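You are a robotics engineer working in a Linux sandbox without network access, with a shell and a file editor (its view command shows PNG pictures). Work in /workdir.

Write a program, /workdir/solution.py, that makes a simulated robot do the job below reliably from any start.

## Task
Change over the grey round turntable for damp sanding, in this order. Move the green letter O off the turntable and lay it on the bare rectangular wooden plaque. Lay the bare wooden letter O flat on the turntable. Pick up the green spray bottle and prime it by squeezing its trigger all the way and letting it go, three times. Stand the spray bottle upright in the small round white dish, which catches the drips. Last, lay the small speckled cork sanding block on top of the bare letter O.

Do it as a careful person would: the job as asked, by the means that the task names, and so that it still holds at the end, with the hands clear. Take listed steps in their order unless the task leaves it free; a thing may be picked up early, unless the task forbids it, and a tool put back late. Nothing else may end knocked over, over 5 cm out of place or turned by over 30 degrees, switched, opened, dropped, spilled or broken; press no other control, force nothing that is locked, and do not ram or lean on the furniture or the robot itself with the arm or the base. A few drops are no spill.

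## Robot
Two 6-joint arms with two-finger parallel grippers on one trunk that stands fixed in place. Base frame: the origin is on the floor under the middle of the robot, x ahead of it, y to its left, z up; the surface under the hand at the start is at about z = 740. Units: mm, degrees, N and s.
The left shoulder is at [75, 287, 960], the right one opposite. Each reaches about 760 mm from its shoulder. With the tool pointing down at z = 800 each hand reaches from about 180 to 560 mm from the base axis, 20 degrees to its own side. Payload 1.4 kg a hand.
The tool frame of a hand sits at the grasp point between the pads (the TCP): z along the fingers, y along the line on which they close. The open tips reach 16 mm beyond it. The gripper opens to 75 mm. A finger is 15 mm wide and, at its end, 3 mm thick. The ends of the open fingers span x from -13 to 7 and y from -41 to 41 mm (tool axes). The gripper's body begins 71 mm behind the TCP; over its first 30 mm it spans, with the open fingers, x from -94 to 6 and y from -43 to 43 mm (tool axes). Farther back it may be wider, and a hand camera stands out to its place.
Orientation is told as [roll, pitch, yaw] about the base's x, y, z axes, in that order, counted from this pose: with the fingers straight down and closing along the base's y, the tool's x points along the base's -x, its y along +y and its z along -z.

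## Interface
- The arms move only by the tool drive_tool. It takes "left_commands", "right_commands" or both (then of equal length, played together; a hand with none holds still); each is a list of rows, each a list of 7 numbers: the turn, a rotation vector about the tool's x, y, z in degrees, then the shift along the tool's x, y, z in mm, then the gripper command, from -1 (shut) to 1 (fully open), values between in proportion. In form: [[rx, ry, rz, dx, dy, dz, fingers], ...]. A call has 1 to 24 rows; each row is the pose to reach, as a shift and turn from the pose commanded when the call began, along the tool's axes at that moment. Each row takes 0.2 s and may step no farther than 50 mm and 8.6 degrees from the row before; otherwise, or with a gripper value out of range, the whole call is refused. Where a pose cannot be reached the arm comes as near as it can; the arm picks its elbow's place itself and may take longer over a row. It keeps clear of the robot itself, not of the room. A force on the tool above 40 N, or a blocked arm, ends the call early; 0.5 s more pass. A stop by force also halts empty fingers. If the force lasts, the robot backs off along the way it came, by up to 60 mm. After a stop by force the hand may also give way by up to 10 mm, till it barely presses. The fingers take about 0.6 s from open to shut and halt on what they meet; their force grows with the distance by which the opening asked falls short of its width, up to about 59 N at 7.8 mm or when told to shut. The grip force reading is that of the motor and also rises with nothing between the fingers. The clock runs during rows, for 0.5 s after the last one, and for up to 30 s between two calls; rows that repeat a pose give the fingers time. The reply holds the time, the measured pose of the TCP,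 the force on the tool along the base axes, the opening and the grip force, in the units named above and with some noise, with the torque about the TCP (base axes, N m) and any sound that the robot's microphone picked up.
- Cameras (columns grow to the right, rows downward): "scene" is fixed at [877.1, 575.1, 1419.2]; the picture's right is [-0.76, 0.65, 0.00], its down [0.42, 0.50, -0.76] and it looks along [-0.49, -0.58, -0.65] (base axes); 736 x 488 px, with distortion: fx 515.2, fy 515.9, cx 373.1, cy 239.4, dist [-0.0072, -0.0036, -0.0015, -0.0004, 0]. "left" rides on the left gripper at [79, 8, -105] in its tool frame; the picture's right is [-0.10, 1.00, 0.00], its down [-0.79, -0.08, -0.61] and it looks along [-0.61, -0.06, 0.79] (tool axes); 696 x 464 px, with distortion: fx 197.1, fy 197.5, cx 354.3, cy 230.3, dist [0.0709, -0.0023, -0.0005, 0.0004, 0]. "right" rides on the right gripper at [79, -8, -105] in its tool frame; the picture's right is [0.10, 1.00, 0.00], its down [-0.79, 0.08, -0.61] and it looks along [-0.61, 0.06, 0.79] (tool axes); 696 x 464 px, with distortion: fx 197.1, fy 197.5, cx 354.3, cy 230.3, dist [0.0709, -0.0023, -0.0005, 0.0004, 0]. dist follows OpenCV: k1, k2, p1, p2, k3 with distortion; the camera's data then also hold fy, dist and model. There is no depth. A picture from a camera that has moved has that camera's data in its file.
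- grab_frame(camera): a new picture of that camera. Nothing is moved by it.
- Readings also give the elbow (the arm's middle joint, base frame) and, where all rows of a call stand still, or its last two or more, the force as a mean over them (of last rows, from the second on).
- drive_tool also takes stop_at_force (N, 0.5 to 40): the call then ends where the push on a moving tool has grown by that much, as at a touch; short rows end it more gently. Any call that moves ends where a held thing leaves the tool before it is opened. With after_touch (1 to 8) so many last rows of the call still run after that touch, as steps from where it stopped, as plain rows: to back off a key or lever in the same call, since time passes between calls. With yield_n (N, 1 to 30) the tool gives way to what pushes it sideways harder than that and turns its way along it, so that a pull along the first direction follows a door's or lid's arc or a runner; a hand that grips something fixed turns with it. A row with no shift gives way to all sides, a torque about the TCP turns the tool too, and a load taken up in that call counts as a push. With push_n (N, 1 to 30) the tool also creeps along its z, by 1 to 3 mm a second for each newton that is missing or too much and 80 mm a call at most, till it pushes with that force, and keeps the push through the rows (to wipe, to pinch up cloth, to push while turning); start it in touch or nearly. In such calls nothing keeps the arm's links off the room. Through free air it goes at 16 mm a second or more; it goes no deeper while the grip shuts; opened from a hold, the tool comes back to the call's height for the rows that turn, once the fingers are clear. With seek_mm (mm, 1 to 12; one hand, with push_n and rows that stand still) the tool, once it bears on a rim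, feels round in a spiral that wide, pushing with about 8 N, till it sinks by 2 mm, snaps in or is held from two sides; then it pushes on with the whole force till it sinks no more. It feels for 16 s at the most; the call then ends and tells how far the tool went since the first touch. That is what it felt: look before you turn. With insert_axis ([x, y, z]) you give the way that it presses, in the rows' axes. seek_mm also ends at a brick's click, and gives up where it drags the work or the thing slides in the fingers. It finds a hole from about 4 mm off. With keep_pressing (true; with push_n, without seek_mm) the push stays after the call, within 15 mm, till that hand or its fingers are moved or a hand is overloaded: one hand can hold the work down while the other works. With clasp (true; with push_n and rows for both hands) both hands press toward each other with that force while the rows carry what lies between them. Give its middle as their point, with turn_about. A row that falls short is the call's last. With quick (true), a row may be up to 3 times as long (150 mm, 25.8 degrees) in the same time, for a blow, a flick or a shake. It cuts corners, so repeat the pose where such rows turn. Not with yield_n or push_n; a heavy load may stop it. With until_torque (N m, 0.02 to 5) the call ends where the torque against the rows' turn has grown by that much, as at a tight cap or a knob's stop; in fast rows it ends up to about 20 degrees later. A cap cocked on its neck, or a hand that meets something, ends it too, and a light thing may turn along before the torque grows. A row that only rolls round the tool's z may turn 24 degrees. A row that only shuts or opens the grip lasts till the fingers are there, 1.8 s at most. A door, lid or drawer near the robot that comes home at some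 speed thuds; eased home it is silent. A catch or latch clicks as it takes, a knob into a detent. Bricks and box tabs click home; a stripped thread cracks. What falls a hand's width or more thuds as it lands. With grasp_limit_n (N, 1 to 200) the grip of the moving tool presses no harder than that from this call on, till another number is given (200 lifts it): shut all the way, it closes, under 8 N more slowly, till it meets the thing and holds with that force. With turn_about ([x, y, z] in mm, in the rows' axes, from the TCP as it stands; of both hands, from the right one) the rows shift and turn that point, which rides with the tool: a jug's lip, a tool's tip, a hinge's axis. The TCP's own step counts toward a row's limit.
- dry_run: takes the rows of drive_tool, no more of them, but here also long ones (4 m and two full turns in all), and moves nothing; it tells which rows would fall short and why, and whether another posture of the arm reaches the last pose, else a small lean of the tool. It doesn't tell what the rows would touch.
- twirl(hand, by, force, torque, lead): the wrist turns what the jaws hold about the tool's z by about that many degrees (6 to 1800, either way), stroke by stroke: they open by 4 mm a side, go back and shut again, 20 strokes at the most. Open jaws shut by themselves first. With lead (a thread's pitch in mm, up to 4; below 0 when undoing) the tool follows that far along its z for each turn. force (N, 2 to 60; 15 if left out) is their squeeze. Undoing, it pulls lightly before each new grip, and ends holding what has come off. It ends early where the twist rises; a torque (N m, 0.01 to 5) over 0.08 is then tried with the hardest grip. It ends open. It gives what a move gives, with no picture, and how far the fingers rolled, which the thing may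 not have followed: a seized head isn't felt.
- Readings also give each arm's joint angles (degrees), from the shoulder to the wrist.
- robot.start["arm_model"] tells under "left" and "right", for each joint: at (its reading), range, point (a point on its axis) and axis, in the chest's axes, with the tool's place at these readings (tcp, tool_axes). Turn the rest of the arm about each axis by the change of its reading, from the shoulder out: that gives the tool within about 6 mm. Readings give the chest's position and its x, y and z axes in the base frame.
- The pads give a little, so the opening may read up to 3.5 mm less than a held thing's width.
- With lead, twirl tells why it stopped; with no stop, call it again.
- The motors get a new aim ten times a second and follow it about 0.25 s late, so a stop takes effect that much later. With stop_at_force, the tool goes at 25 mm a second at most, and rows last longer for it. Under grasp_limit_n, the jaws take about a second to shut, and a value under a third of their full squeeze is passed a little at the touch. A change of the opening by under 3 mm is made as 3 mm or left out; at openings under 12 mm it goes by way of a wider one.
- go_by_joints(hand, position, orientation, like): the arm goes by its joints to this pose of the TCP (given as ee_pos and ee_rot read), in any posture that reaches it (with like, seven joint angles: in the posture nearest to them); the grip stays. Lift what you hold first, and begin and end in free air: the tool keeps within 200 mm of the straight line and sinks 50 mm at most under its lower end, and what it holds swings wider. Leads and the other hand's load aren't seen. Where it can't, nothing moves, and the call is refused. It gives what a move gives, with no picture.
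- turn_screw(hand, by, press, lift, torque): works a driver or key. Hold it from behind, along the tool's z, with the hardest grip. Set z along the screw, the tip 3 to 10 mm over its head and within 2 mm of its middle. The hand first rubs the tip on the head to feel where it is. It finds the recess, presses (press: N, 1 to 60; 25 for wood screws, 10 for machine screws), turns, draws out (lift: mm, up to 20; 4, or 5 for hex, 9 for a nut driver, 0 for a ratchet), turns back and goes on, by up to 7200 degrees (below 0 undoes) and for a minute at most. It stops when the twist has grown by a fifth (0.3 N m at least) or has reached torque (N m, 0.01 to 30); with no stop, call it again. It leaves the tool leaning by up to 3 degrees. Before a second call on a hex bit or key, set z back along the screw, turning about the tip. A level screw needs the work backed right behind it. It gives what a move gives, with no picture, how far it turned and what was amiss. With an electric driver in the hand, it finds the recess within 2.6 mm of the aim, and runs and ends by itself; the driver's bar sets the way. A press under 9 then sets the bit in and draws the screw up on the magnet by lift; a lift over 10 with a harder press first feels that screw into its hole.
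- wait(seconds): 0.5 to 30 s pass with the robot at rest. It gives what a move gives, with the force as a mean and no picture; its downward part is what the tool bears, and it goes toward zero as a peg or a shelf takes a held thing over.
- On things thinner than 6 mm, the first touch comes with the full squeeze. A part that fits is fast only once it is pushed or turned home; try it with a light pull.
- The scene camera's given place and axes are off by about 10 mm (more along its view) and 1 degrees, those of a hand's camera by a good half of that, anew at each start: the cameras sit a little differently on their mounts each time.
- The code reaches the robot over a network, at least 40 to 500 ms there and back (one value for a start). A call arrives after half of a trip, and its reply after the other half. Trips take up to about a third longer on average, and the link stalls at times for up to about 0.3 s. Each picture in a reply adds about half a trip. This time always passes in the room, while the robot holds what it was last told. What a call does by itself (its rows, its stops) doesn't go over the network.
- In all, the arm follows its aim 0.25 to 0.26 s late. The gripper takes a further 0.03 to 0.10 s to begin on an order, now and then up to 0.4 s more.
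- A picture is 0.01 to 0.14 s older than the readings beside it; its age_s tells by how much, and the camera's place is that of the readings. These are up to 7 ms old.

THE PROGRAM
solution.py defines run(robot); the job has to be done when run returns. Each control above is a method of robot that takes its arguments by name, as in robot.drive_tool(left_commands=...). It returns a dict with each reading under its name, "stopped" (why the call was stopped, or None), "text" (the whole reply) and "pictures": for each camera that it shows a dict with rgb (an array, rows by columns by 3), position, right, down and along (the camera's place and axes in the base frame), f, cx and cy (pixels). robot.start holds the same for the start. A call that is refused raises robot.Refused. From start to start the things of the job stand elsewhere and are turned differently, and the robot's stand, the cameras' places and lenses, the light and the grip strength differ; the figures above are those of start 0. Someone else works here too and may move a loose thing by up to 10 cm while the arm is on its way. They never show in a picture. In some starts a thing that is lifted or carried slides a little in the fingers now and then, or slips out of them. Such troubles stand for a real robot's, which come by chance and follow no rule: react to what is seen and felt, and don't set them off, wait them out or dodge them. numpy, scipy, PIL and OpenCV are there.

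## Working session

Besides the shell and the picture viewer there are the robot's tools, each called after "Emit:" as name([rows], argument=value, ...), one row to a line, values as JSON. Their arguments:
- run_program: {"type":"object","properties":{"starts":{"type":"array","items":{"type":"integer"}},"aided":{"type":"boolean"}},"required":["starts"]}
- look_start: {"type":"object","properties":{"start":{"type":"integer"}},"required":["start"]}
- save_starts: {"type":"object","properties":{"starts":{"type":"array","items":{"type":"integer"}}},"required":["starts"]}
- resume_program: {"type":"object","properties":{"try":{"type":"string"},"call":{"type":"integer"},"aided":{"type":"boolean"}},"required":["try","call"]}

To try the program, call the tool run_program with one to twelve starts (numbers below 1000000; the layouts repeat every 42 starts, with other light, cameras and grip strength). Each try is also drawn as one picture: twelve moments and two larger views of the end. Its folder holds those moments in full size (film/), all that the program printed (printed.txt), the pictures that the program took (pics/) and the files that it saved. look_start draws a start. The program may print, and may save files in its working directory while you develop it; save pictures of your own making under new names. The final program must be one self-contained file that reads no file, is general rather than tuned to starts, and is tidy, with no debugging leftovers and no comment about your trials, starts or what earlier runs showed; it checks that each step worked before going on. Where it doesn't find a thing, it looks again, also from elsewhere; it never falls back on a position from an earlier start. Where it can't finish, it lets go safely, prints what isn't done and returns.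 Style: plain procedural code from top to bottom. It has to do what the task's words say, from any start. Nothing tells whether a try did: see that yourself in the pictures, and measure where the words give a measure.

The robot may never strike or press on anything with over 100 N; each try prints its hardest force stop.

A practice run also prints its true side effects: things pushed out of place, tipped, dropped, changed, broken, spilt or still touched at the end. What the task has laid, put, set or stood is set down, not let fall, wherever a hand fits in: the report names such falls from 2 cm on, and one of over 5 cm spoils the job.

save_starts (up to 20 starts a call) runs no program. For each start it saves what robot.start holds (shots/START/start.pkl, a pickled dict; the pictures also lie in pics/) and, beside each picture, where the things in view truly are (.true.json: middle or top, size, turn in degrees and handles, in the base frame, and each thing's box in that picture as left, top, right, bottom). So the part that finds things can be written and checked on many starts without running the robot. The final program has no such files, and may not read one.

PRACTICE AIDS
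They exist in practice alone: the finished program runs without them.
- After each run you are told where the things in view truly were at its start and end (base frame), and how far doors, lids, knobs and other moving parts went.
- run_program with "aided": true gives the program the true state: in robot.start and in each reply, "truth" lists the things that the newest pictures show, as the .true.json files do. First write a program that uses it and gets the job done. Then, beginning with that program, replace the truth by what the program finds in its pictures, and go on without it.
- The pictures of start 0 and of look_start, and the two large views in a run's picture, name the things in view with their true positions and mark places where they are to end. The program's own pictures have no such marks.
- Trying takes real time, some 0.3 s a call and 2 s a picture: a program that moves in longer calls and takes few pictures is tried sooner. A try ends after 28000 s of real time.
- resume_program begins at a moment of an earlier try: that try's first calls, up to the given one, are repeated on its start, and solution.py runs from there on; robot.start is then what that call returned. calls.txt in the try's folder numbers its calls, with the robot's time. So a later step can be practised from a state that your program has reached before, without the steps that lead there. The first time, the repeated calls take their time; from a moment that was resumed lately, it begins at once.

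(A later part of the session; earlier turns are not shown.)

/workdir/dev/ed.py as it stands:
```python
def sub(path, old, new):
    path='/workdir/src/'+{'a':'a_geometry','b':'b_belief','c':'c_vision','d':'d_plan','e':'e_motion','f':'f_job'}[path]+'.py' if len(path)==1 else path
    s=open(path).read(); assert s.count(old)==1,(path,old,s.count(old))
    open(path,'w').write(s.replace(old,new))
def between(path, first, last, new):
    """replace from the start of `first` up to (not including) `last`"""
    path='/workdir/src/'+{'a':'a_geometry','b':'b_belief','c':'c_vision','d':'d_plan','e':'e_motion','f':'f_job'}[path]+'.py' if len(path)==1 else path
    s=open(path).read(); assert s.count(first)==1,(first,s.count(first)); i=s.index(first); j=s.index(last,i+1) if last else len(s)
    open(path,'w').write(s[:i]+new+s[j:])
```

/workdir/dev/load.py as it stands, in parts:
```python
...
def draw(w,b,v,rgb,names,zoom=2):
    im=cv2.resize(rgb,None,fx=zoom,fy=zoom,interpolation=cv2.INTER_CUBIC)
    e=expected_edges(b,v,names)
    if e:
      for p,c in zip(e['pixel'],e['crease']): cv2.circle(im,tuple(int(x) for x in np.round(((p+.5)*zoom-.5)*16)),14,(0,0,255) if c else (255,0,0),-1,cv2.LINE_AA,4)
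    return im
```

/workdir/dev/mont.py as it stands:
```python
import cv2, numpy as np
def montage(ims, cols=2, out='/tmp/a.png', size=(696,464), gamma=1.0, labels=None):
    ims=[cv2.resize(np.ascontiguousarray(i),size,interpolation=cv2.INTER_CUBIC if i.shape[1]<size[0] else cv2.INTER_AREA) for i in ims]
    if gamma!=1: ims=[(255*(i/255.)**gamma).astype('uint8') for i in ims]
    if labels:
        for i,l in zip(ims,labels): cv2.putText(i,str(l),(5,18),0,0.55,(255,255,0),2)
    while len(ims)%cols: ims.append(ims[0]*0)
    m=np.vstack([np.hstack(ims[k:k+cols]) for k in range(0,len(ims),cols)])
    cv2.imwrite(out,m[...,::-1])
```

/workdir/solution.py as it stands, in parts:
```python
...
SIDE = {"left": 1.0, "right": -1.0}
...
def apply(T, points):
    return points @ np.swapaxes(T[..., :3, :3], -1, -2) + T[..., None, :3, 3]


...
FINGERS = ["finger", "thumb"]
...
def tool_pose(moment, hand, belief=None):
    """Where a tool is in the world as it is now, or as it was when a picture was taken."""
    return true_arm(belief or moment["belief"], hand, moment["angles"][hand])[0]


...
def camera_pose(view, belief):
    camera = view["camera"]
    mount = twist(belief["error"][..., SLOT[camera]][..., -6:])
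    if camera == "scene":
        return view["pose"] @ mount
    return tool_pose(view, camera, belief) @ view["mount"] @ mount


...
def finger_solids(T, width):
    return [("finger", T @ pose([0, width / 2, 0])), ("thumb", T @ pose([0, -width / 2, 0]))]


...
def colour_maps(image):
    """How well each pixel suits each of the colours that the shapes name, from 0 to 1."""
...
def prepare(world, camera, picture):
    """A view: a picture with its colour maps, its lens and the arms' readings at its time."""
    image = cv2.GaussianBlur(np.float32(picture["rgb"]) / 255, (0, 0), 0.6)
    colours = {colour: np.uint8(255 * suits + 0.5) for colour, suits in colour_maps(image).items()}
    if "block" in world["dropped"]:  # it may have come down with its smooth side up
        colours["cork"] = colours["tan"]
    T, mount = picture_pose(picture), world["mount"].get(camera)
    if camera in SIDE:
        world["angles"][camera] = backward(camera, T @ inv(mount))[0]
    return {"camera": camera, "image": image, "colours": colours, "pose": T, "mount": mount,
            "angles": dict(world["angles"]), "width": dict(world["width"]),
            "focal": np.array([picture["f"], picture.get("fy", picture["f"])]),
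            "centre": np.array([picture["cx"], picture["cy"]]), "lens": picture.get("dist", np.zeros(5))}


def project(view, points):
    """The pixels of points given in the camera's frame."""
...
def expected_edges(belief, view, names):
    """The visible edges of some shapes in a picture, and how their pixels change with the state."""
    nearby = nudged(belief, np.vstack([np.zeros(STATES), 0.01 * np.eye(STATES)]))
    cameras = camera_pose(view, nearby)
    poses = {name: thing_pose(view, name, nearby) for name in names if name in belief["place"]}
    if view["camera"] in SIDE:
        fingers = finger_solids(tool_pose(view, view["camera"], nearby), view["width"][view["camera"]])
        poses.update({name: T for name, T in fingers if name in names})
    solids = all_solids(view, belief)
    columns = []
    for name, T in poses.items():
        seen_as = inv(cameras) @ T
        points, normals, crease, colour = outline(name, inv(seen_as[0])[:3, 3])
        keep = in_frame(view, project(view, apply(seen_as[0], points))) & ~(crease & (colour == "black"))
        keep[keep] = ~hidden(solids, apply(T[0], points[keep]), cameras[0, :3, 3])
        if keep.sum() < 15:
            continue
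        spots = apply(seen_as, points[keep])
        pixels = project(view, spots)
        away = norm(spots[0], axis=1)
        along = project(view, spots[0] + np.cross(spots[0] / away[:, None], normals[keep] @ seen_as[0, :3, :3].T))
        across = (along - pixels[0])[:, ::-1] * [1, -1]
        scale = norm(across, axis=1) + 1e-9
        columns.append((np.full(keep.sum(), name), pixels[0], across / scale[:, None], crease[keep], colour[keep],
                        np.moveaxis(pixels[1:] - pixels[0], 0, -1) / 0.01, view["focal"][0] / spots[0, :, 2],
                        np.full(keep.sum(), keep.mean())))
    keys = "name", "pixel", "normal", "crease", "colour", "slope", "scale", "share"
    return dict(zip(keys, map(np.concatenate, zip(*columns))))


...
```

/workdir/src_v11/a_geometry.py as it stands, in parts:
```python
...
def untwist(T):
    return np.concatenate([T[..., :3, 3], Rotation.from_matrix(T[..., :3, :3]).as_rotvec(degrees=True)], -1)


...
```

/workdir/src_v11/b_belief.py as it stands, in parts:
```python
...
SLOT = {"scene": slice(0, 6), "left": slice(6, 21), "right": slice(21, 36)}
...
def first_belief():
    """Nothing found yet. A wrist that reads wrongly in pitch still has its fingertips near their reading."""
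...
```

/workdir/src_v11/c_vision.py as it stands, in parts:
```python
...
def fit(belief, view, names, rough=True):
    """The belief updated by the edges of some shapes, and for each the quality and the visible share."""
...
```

Emit:
run_program(starts=[4056,4057,4058,4068])

```text
start 4056: the program ran to its end; ended at 240 s after 119 calls; force stops 0; side effects: none; picture: runs/066_start4056/film.png
truly, at the start (base frame, mm): ring letter middle [585.0, -169.0, 813.0], turned 136.0 degrees; bare plaque middle [689.0, 8.0, 749.0], turned -55.0 degrees; bare oh letter middle [356.0, -228.0, 755.0], turned 52.0 degrees; banding wheel top top [601.0, -163.0, 798.0], turned -135.0 degrees; water mister middle [422.0, 76.0, 852.0], turned -25.0 degrees; small spray bottle trigger middle [394.0, 90.0, 920.0], turned to -0.0 degrees (shut 0.0, open 20.0); mixing dish middle [588.0, 222.0, 754.0], turned -106.0 degrees; sanding block middle [489.0, -57.0, 755.0], turned -34.0 degrees; stencilled tee letter middle [222.0, -365.0, 755.0], turned -135.0 degrees; banding wheel head middle [601.0, -163.0, 792.0], turned to -0.0 degrees (shut 0.0, open 360.0); banding wheel middle [601.0, -163.0, 762.0], turned -135.0 degrees; mosaic letter middle [135.0, -457.0, 755.0], turned -135.0 degrees; grey paintbrush middle [457.0, -532.0, 746.0], turned -57.0 degrees; jar lid middle [319.0, -624.0, 819.0], turned 160.0 degrees
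truly, at the end (base frame, mm): ring letter middle [585.0, -169.0, 813.0], turned 136.0 degrees; bare plaque middle [689.0, 8.0, 749.0], turned -55.0 degrees; bare oh letter middle [356.0, -228.0, 755.0], turned 52.0 degrees; banding wheel top top [601.0, -163.0, 798.0], turned -135.0 degrees; water mister middle [422.0, 76.0, 852.0], turned -25.0 degrees; small spray bottle trigger middle [394.0, 90.0, 920.0], turned to -0.0 degrees (shut 0.0, open 20.0); mixing dish middle [588.0, 222.0, 754.0], turned -106.0 degrees; sanding block middle [489.0, -57.0, 755.0], turned -34.0 degrees; jar lid middle [319.0, -624.0, 819.0], turned 160.0 degrees; sage paint jar middle [319.0, -624.0, 782.0], turned 160.0 degrees; mosaic letter middle [135.0, -457.0, 755.0], turned -135.0 degrees; stencilled tee letter middle [222.0, -365.0, 755.0], turned -135.0 degrees; tub lid middle [81.0, -632.0, 789.0], turned 171.0 degrees; filler tub middle [81.0, -632.0, 765.0], turned 171.0 degrees; black paintbrush middle [262.0, -789.0, 829.0], turned -174.0 degrees; grey paintbrush middle [457.0, -532.0, 746.0], turned -57.0 degrees
truly, parts that move: small spray bottle trigger turns from 0 (shut) to 20 (open) degrees: -0 at the start, -0 to -0 on the way, -0 at the end; banding wheel head turns from 0 (shut) to 360 (open) degrees: -0 at the start, -0 to -0 on the way, -0 at the end
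left 25 65 140 4.911527173620524
left 40 55 140 4.666666666666667
left 65 55 140 4.666666666666667
Going on from the last command: it found no way there; nothing moved
left bare O 0.22556418088499655
left bottle 0.33531444476534494
right 25 65 140 5.160811067121136
right 40 55 140 4.666666666666667
right 65 55 140 4.666666666666667
right bare O 0.45750086210984975
right bottle 0.22306918728001385

start 4057: the program ran to its end; ended at 303 s after 151 calls; force stops 0; side effects: none; picture: runs/066_start4057/film.png
truly, at the start (base frame, mm): ring letter middle [687.0, -18.0, 813.0], turned -42.0 degrees; bare plaque middle [635.0, 137.0, 749.0], turned 4.0 degrees; bare oh letter middle [587.0, -224.0, 755.0], turned 28.0 degrees; banding wheel top top [690.0, -40.0, 798.0], turned -90.0 degrees; water mister middle [367.0, 63.0, 852.0], turned -174.0 degrees; small spray bottle trigger middle [398.0, 66.0, 920.0], turned to -0.0 degrees (shut 0.0, open 20.0); mixing dish middle [442.0, 345.0, 754.0], turned -60.0 degrees; sanding block middle [511.0, -54.0, 755.0], turned 173.0 degrees; banding wheel head middle [690.0, -40.0, 792.0], turned to -0.0 degrees (shut 0.0, open 360.0)
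truly, at the end (base frame, mm): ring letter middle [687.0, -18.0, 813.0], turned -42.0 degrees; bare plaque middle [635.0, 137.0, 749.0], turned 4.0 degrees; bare oh letter middle [587.0, -224.0, 755.0], turned 28.0 degrees; banding wheel top top [690.0, -40.0, 798.0], turned -90.0 degrees; water mister middle [367.0, 63.0, 852.0], turned -174.0 degrees; small spray bottle trigger middle [398.0, 66.0, 920.0], turned to -0.0 degrees (shut 0.0, open 20.0); mixing dish middle [442.0, 345.0, 754.0], turned -60.0 degrees; sanding block middle [511.0, -54.0, 755.0], turned 173.0 degrees; stencilled serif letter middle [463.0, -743.0, 755.0], turned -90.0 degrees; mosaic letter middle [568.0, -577.0, 755.0], turned -90.0 degrees
truly, parts that move: small spray bottle trigger turns from 0 (shut) to 20 (open) degrees: -0 at the start, -0 to -0 on the way, -0 at the end; banding wheel head turns from 0 (shut) to 360 (open) degrees: -0 at the start, -0 to -0 on the way, -0 at the end
left 25 65 140 5.051175322255699
left 40 55 140 4.666666666666667
left 65 55 140 4.666666666666667
left bottle 0.2727752268724057
right 25 65 140 4.97108672507406
right 40 55 140 4.666666666666667
right 65 55 140 4.666666666666667
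right bare O 0.2977248663410872
right bottle 0.3299464037133562

start 4058: the program ran to its end; ended at 236 s after 112 calls; force stops 0; side effects: none; picture: runs/066_start4058/film.png
truly, at the start (base frame, mm): ring letter middle [503.0, 303.0, 813.0], turned 177.0 degrees; bare plaque middle [579.0, 490.0, 749.0], turned 174.0 degrees; bare oh letter middle [386.0, 91.0, 755.0], turned -12.0 degrees; banding wheel top top [540.0, 310.0, 798.0], turned -90.0 degrees; water mister middle [389.0, 471.0, 852.0], turned 103.0 degrees; small spray bottle trigger middle [396.0, 441.0, 920.0], turned to -0.0 degrees (shut 0.0, open 20.0); mixing dish middle [312.0, 641.0, 754.0], turned -61.0 degrees; sanding block middle [301.0, 360.0, 755.0], turned 81.0 degrees; mosaic letter middle [418.0, -227.0, 755.0], turned -90.0 degrees; tub lid middle [504.0, -389.0, 789.0], turned -144.0 degrees; stencilled serif letter middle [313.0, -393.0, 755.0], turned -90.0 degrees; filler tub middle [504.0, -389.0, 765.0], turned -144.0 degrees; stencilled tee letter middle [415.0, -101.0, 755.0], turned -90.0 degrees; daisy letter middle [438.0, -526.0, 758.0], turned -90.0 degrees; jar lid middle [667.0, -216.0, 819.0], turned -155.0 degrees; jar lid middle [628.0, -467.0, 805.0], turned -97.0 degrees
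truly, at the end (base frame, mm): ring letter middle [503.0, 303.0, 813.0], turned 177.0 degrees; bare plaque middle [579.0, 490.0, 749.0], turned 174.0 degrees; bare oh letter middle [386.0, 91.0, 755.0], turned -12.0 degrees; banding wheel top top [540.0, 310.0, 798.0], turned -90.0 degrees; water mister middle [389.0, 471.0, 852.0], turned 103.0 degrees; small spray bottle trigger middle [396.0, 441.0, 920.0], turned to -0.0 degrees (shut 0.0, open 20.0); mixing dish middle [312.0, 641.0, 754.0], turned -61.0 degrees; sanding block middle [301.0, 360.0, 755.0], turned 81.0 degrees; stencilled serif letter middle [313.0, -393.0, 755.0], turned -90.0 degrees; daisy letter middle [438.0, -526.0, 758.0], turned -90.0 degrees; tub lid middle [504.0, -389.0, 789.0], turned -144.0 degrees; bare aitch letter middle [490.0, 635.0, 755.0], turned -93.0 degrees; filler tub middle [504.0, -389.0, 765.0], turned -144.0 degrees; flowered mug middle [511.0, -695.0, 791.0], turned -154.0 degrees; mosaic letter middle [418.0, -227.0, 755.0], turned -90.0 degrees; banding wheel head middle [540.0, 310.0, 792.0], turned to -0.0 degrees (shut 0.0, open 360.0)
truly, parts that move: small spray bottle trigger turns from 0 (shut) to 20 (open) degrees: -0 at the start, -0 to -0 on the way, -0 at the end; banding wheel head turns from 0 (shut) to 360 (open) degrees: -0 at the start, -0 to -0 on the way, -0 at the end
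left 25 65 140 5.033540635456327
left 40 55 140 4.666666666666667
left 65 55 140 4.666666666666667
left bare O 0.31116120275015935
left bottle 0.16381654772306428
right 25 65 140 4.979094037997641
right 40 55 140 4.666666666666667
right 65 55 140 4.666666666666667
right bare O 0.4675496342515008

start 4068: the program ran to its end; ended at 217 s after 99 calls; force stops 0; side effects: none; picture: runs/066_start4068/film.png
truly, at the start (base frame, mm): ring letter middle [299.0, -587.0, 813.0], turned -38.0 degrees; bare plaque middle [510.0, -560.0, 749.0], turned -90.0 degrees; bare oh letter middle [98.0, -514.0, 755.0], turned 173.0 degrees; banding wheel top top [310.0, -590.0, 798.0], turned 180.0 degrees; water mister middle [390.0, -383.0, 852.0], turned 128.0 degrees; small spray bottle trigger middle [409.0, -407.0, 920.0], turned to -0.0 degrees (shut 0.0, open 20.0); mixing dish middle [603.0, -374.0, 754.0], turned -4.0 degrees; sanding block middle [268.0, -229.0, 755.0], turned -153.0 degrees; banding wheel head middle [310.0, -590.0, 792.0], turned to -0.0 degrees (shut 0.0, open 360.0); banding wheel middle [310.0, -590.0, 762.0], turned -180.0 degrees; bare aitch letter middle [635.0, -540.0, 755.0], turned 177.0 degrees; plain mint letter middle [320.0, -805.0, 755.0], turned -100.0 degrees
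truly, at the end (base frame, mm): ring letter middle [299.0, -587.0, 813.0], turned -38.0 degrees; bare plaque middle [510.0, -560.0, 749.0], turned -90.0 degrees; bare oh letter middle [98.0, -514.0, 755.0], turned 173.0 degrees; banding wheel top top [310.0, -590.0, 798.0], turned 180.0 degrees; water mister middle [390.0, -383.0, 852.0], turned 128.0 degrees; small spray bottle trigger middle [409.0, -407.0, 920.0], turned to -0.0 degrees (shut 0.0, open 20.0); mixing dish middle [603.0, -374.0, 754.0], turned -4.0 degrees; sanding block middle [268.0, -229.0, 755.0], turned -153.0 degrees; banding wheel head middle [310.0, -590.0, 792.0], turned to -0.0 degrees (shut 0.0, open 360.0); banding wheel middle [310.0, -590.0, 762.0], turned -180.0 degrees; plain mint letter middle [320.0, -805.0, 755.0], turned -100.0 degrees
truly, parts that move: small spray bottle trigger turns from 0 (shut) to 20 (open) degrees: -0 at the start, -0 to -0 on the way, -0 at the end; banding wheel head turns from 0 (shut) to 360 (open) degrees: -0 at the start, -0 to -0 on the way, -0 at the end
left 25 65 140 5.060825344715614
left 40 55 140 4.666666666666667
left 65 55 140 4.666666666666667
Going on from the last command: it found no way there; nothing moved
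right 25 65 140 5.172418569269823
right 40 55 140 4.666666666666667
right 65 55 140 4.666666666666667
right bare O 0.12754126196468413
right bottle 0.2056631984409771
```

```bash
cd /workdir; cp dev/final_v11.py solution.py; python - <<'E'
import sys; sys.path.insert(0,'dev')
from ed import *
sub('c','''    if view["camera"] in SIDE:
        fingers = finger_solids(tool_pose(view, view["camera"], nearby), view["width"][view["camera"]])
''','''    if view["hand"] in SIDE:
        fingers = finger_solids(tool_pose(view, view["hand"], nearby), view["width"][view["hand"]])
''')
sub('c','''    return {"camera": camera, "image": image,''','''    return {"camera": camera, "hand": camera, "image": image,''')
E
cat > dev/t65.py <<'E'
import sys; sys.path.insert(0,'dev')
from load import *
def views_of(st):
    out=[]
    for tag,hand,v,im,b in pickle.load(open(f'runs/066_start{st}/blind.pkl','rb')):
        image=np.float32(im)/255
        out.append((tag,hand,{**v,'hand':hand,'image':image,'colours':{c:np.uint8(255*s+.5) for c,s in colour_maps(image).items()}},im,b))
    return out
if __name__=='__main__':
    ims=[];lab=[]
    for tag,hand,v,im,b in views_of(sys.argv[1]):
        T=tool_pose(v,hand,b); p=project(v,apply(inv(camera_pose(v,b))@T,np.array([[-15,0,-20.]])))[0]
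        d=draw(None,b,v,im,FINGERS,zoom=4); d=np.pad(d,((300,300),(300,300),(0,0)))
        x,y=np.int32(np.clip(p,0,[690,460])*4)+300
        ims.append(d[y-220:y+220,x-220:x+220]); lab.append(f'{tag} {hand} by {v["camera"]}')
    montage(ims,cols=4,size=(400,400),labels=lab,gamma=0.8)
E
python dev/t65.py 4056
```

```text
(no output)
```

View /tmp/a.png

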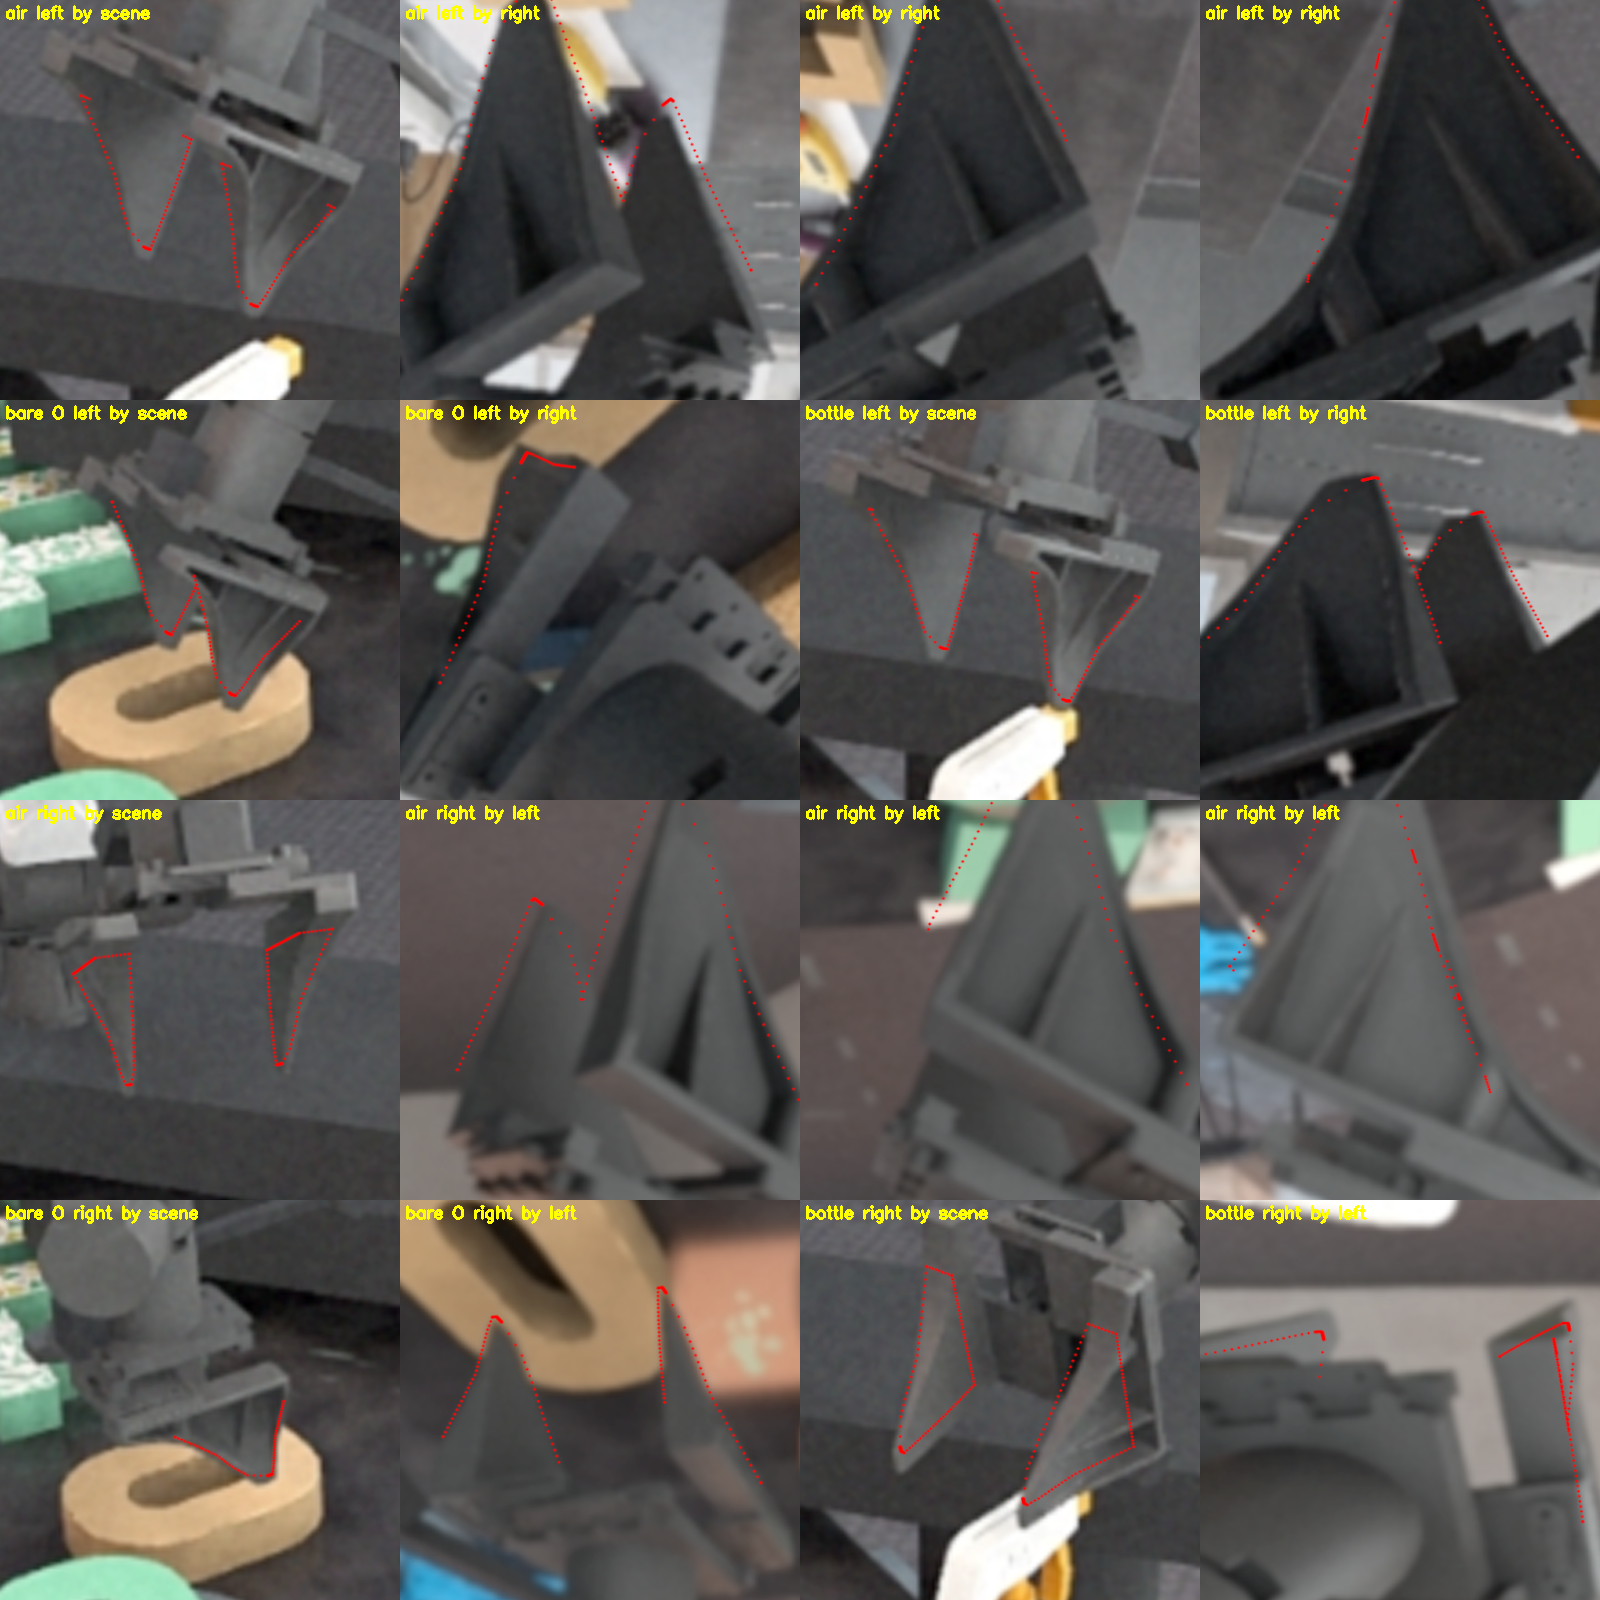

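```bash
cd /workdir; cat > dev/t66.py <<'E'
import sys; sys.path.insert(0,'dev')
from t65 import *
def forget(b,hand):
    s=SLOT[hand]; f=first_belief(); cov=b['cov'].copy(); cov[s]=0; cov[:,s]=0; cov[s,s]=f['cov'][s,s]; e=b['error'].copy(); e[s]=0
    return {**b,'error':e,'cov':cov}
for st in (4056,4057,4058,4068):
    V=views_of(st)
    for hand in SIDE:
        vs=[x for x in V if x[1]==hand]; b0=vs[0][4]
        tests=[x[2] for x in vs if x[2]['camera']=='scene']
        def err(b): return ' | '.join(str(untwist(inv(tool_pose(v,hand,b0))@tool_pose(v,hand,b))) for v in tests)
        b=forget(b0,hand); print(st,hand,'prior',err(b))
        for tag,_,v,im,_ in vs:
            if tag!='air' or v['camera']=='scene': continue
            b2,m=fit(b,v,FINGERS)
            print('    ',tag,v['camera'],[tuple(np.round(m.get(n,(0,0)),2).tolist()) for n in FINGERS],err(b2))
            if max(q for q,s in m.values())>0.2: b=b2
E
python dev/t66.py
```

```text
4056 left prior [ 0.2 -4.7  0.6 -0.6 -1.5 -0.6] | [ 1.  -7.7  0.3 -0.1 -1.6 -0.9] | [ 0.7 -4.4  1.  -0.5 -1.5 -0.7]
     air right [(0.58, 0.45), (0.68, 0.55)] [-0.9 -0.1  0.3 -1.3 -0.3  0.7] | [-1.1 -1.3  0.6 -1.1 -0.7  0.6] | [-0.7 -0.1  0.2 -1.2 -0.5  0.7]
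     air right [(0, 0), (0.58, 0.54)] [-1.2  0.4  2.  -1.5 -0.4  0.4] | [-1.1 -0.8  2.4 -1.3 -0.8  0.3] | [-1.2  0.3  2.  -1.5 -0.5  0.4]
     air right [(0, 0), (0.58, 0.58)] [-1.5  1.2 -0.7 -1.4 -0.2  0.3] | [-2.3  0.2 -0.  -1.3 -0.6  0.3] | [-1.4  1.1 -0.8 -1.4 -0.3  0.3]
4056 right prior [ 4.4 -4.8  5.9  0.8  3.2  4.5] | [-2.6 -0.1  1.7  3.   1.4  4.5] | [ 0.9  1.2 11.8  1.  -0.4  1.4]
     air left [(0.35, 0.55), (0.25, 0.45)] [-3.6 -0.6  1.9  0.2 -0.1  0.7] | [-2.9  4.1  0.3  0.1 -0.3  0.7] | [-1.1  3.5  1.9 -0.1 -0.3  0.9]
     air left [(0.24, 0.54), (0, 0)] [-4.4 -1.8  3.3  0.5 -0.3  0.9] | [-4.7  4.4  1.7  0.1 -0.7  0.9] | [-1.   4.1  3.1 -0.  -0.6  1.3]
     air left [(0.12, 0.59), (0, 0)] [-3.9 -1.5  2.6  0.4 -0.2  1. ] | [-4.1  4.1  1.   0.1 -0.5  0.9] | [-1.2  3.6  2.7 -0.  -0.5  1.2]
4057 left prior [ 4.3  4.8  4.7 -1.7  2.3 -3. ] | [-1.9  5.2  5.8 -2.7  0.4 -2.1]
     air right [(0.47, 0.44), (0.37, 0.55)] [-0.4 -5.7  4.7 -0.8 -0.1 -1.3] | [ 2.2 -6.4  2.4 -0.5 -0.7 -1.3]
     air right [(0, 0), (0.31, 0.54)] [-0.5 -7.8  2.  -0.2  0.2 -1.1] | [ 3.2 -6.8 -0.5 -0.1 -0.2 -1. ]
     air right [(0, 0), (0.13, 0.58)] [-1.3 -5.7  5.5 -0.8 -0.2 -0.4] | [ 1.9 -7.   3.  -0.4 -0.9 -0.5]
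4057 right prior [-5.3  9.2 -4.5 -3.6 -2.3  0.3] | [ 3.5  7.4 -5.7 -3.4  2.6  0.9] | [ 2.7  9.7 -6.2 -3.9  1.2  1.3]
     air left [(0.16, 0.55), (0.11, 0.46)] [-3.4 -2.   0.7 -3.2  2.2  0. ] | [ 1.4  9.  -5.9  0.8  3.8 -0.5] | [-4.2 -5.   2.9 -0.7  3.7 -1. ]
     air left [(0.35, 0.54), (0, 0)] [ 0.3 18.1  1.5 -4.3 -1.5  0.4] | [14.9  4.9 -0.8 -3.   3.5  0.8] | [12.8 15.7 -2.9 -4.   2.2  1.1]
     air left [(0.07, 0.56), (0.25, 0.19)] [ 0.5 18.3  1.4 -4.1 -1.7  1. ] | [14.3  4.7 -0.2 -3.1  3.2  1.4] | [12.9 16.4 -2.9 -4.   1.9  1.8]
4058 left prior [-4.4  2.3  0.3  0.4  0.2  0.5] | [-0.1  5.4 -2.   0.3 -0.4  0.5] | [-0.1 -2.4 -2.6 -0.3  0.5  0.8]
     air right [(0.47, 0.45), (0.41, 0.55)] [-4.8 -2.8  0.8 -0.5 -0.6  0.3] | [-4.7  3.4 -0.8 -0.8  0.2  0.3] | [-0.1  0.8 -3.9  0.2 -0.4 -0.2]
     air right [(0, 0), (0.55, 0.54)] [-5.3  0.9  4.2 -1.5 -0.4 -0.3] | [-1.4  5.8  1.  -0.9  1.1 -0.3] | [-0.3 -1.7 -2.8  0.1 -1.4 -0.6]
     air right [(0, 0), (0.69, 0.58)] [-6.6  1.6  1.8 -1.5 -0.1 -0.4] | [-1.   7.  -2.4 -0.7  1.2 -0.5] | [-2.9 -2.8 -5.   0.  -1.4 -0.5]
4058 right prior [-3.6  0.6 -0.2 -0.1  0.1 -1.5] | [-3.7 -1.5 -0.2 -0.1  0.1 -1.5]
     air left [(0.22, 0.55), (0.39, 0.41)] [ 17.4 -16.6   4.7   0.2   8.5  -0.4] | [28.1 -6.6 -3.3 -3.9  7.3  1.7]
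     air left [(0.06, 0.54), (0, 0)] [18.2 -9.  -0.8 -1.2  8.  -0.8] | [22.8  1.5 -6.2 -4.9  6.2  1.1]
     air left [(0.17, 0.54), (0, 0)] [ 17.  -20.6   7.7   1.1   8.6  -0.2] | [ 30.7 -10.9  -1.5  -3.2   7.7   1.9]
4068 left prior [-8.2 -8.6 -4.3  1.8 -3.6  4.1]
     air right [(0.57, 0.44), (0.6, 0.55)] [-1.6 -2.4  0.9  0.6  0.7  1. ]
     air right [(0, 0), (0.68, 0.54)] [-2.9  0.6  3.6 -0.2  0.6  0.6]
     air right [(0, 0), (0.55, 0.59)] [-2.1  3.   1.2 -0.4  0.9  0.7]
4068 right prior [-3.8  3.6  0.3 -1.4 -1.  -2.4] | [-3.  -0.1  0.5 -1.6 -0.9 -2.4] | [ 0.7  2.9 -1.  -1.7  0.2 -2.1]
     air left [(0.55, 0.55), (0.34, 0.45)] [-3.   4.   0.8 -0.6 -0.1 -1.3] | [ 3.3 -0.6  0.4 -0.7 -0.1 -1.3] | [ 2.9  2.9 -2.  -0.5  0.3 -1.2]
     air left [(0.24, 0.54), (0, 0)] [-3.8  0.4  5.   0.3 -0.2 -0.9] | [ 2.5 -1.8  3.6  0.2 -0.3 -0.9] | [ 0.7  2.9  2.1  0.1 -0.3 -0.8]
     air left [(0.27, 0.58), (0, 0)] [-3.3  0.9  3.7  0.2 -0.1 -0.9] | [ 3.2 -1.5  2.4  0.1 -0.1 -0.9] | [ 1.2  2.5  0.8  0.1 -0.2 -0.9]
```

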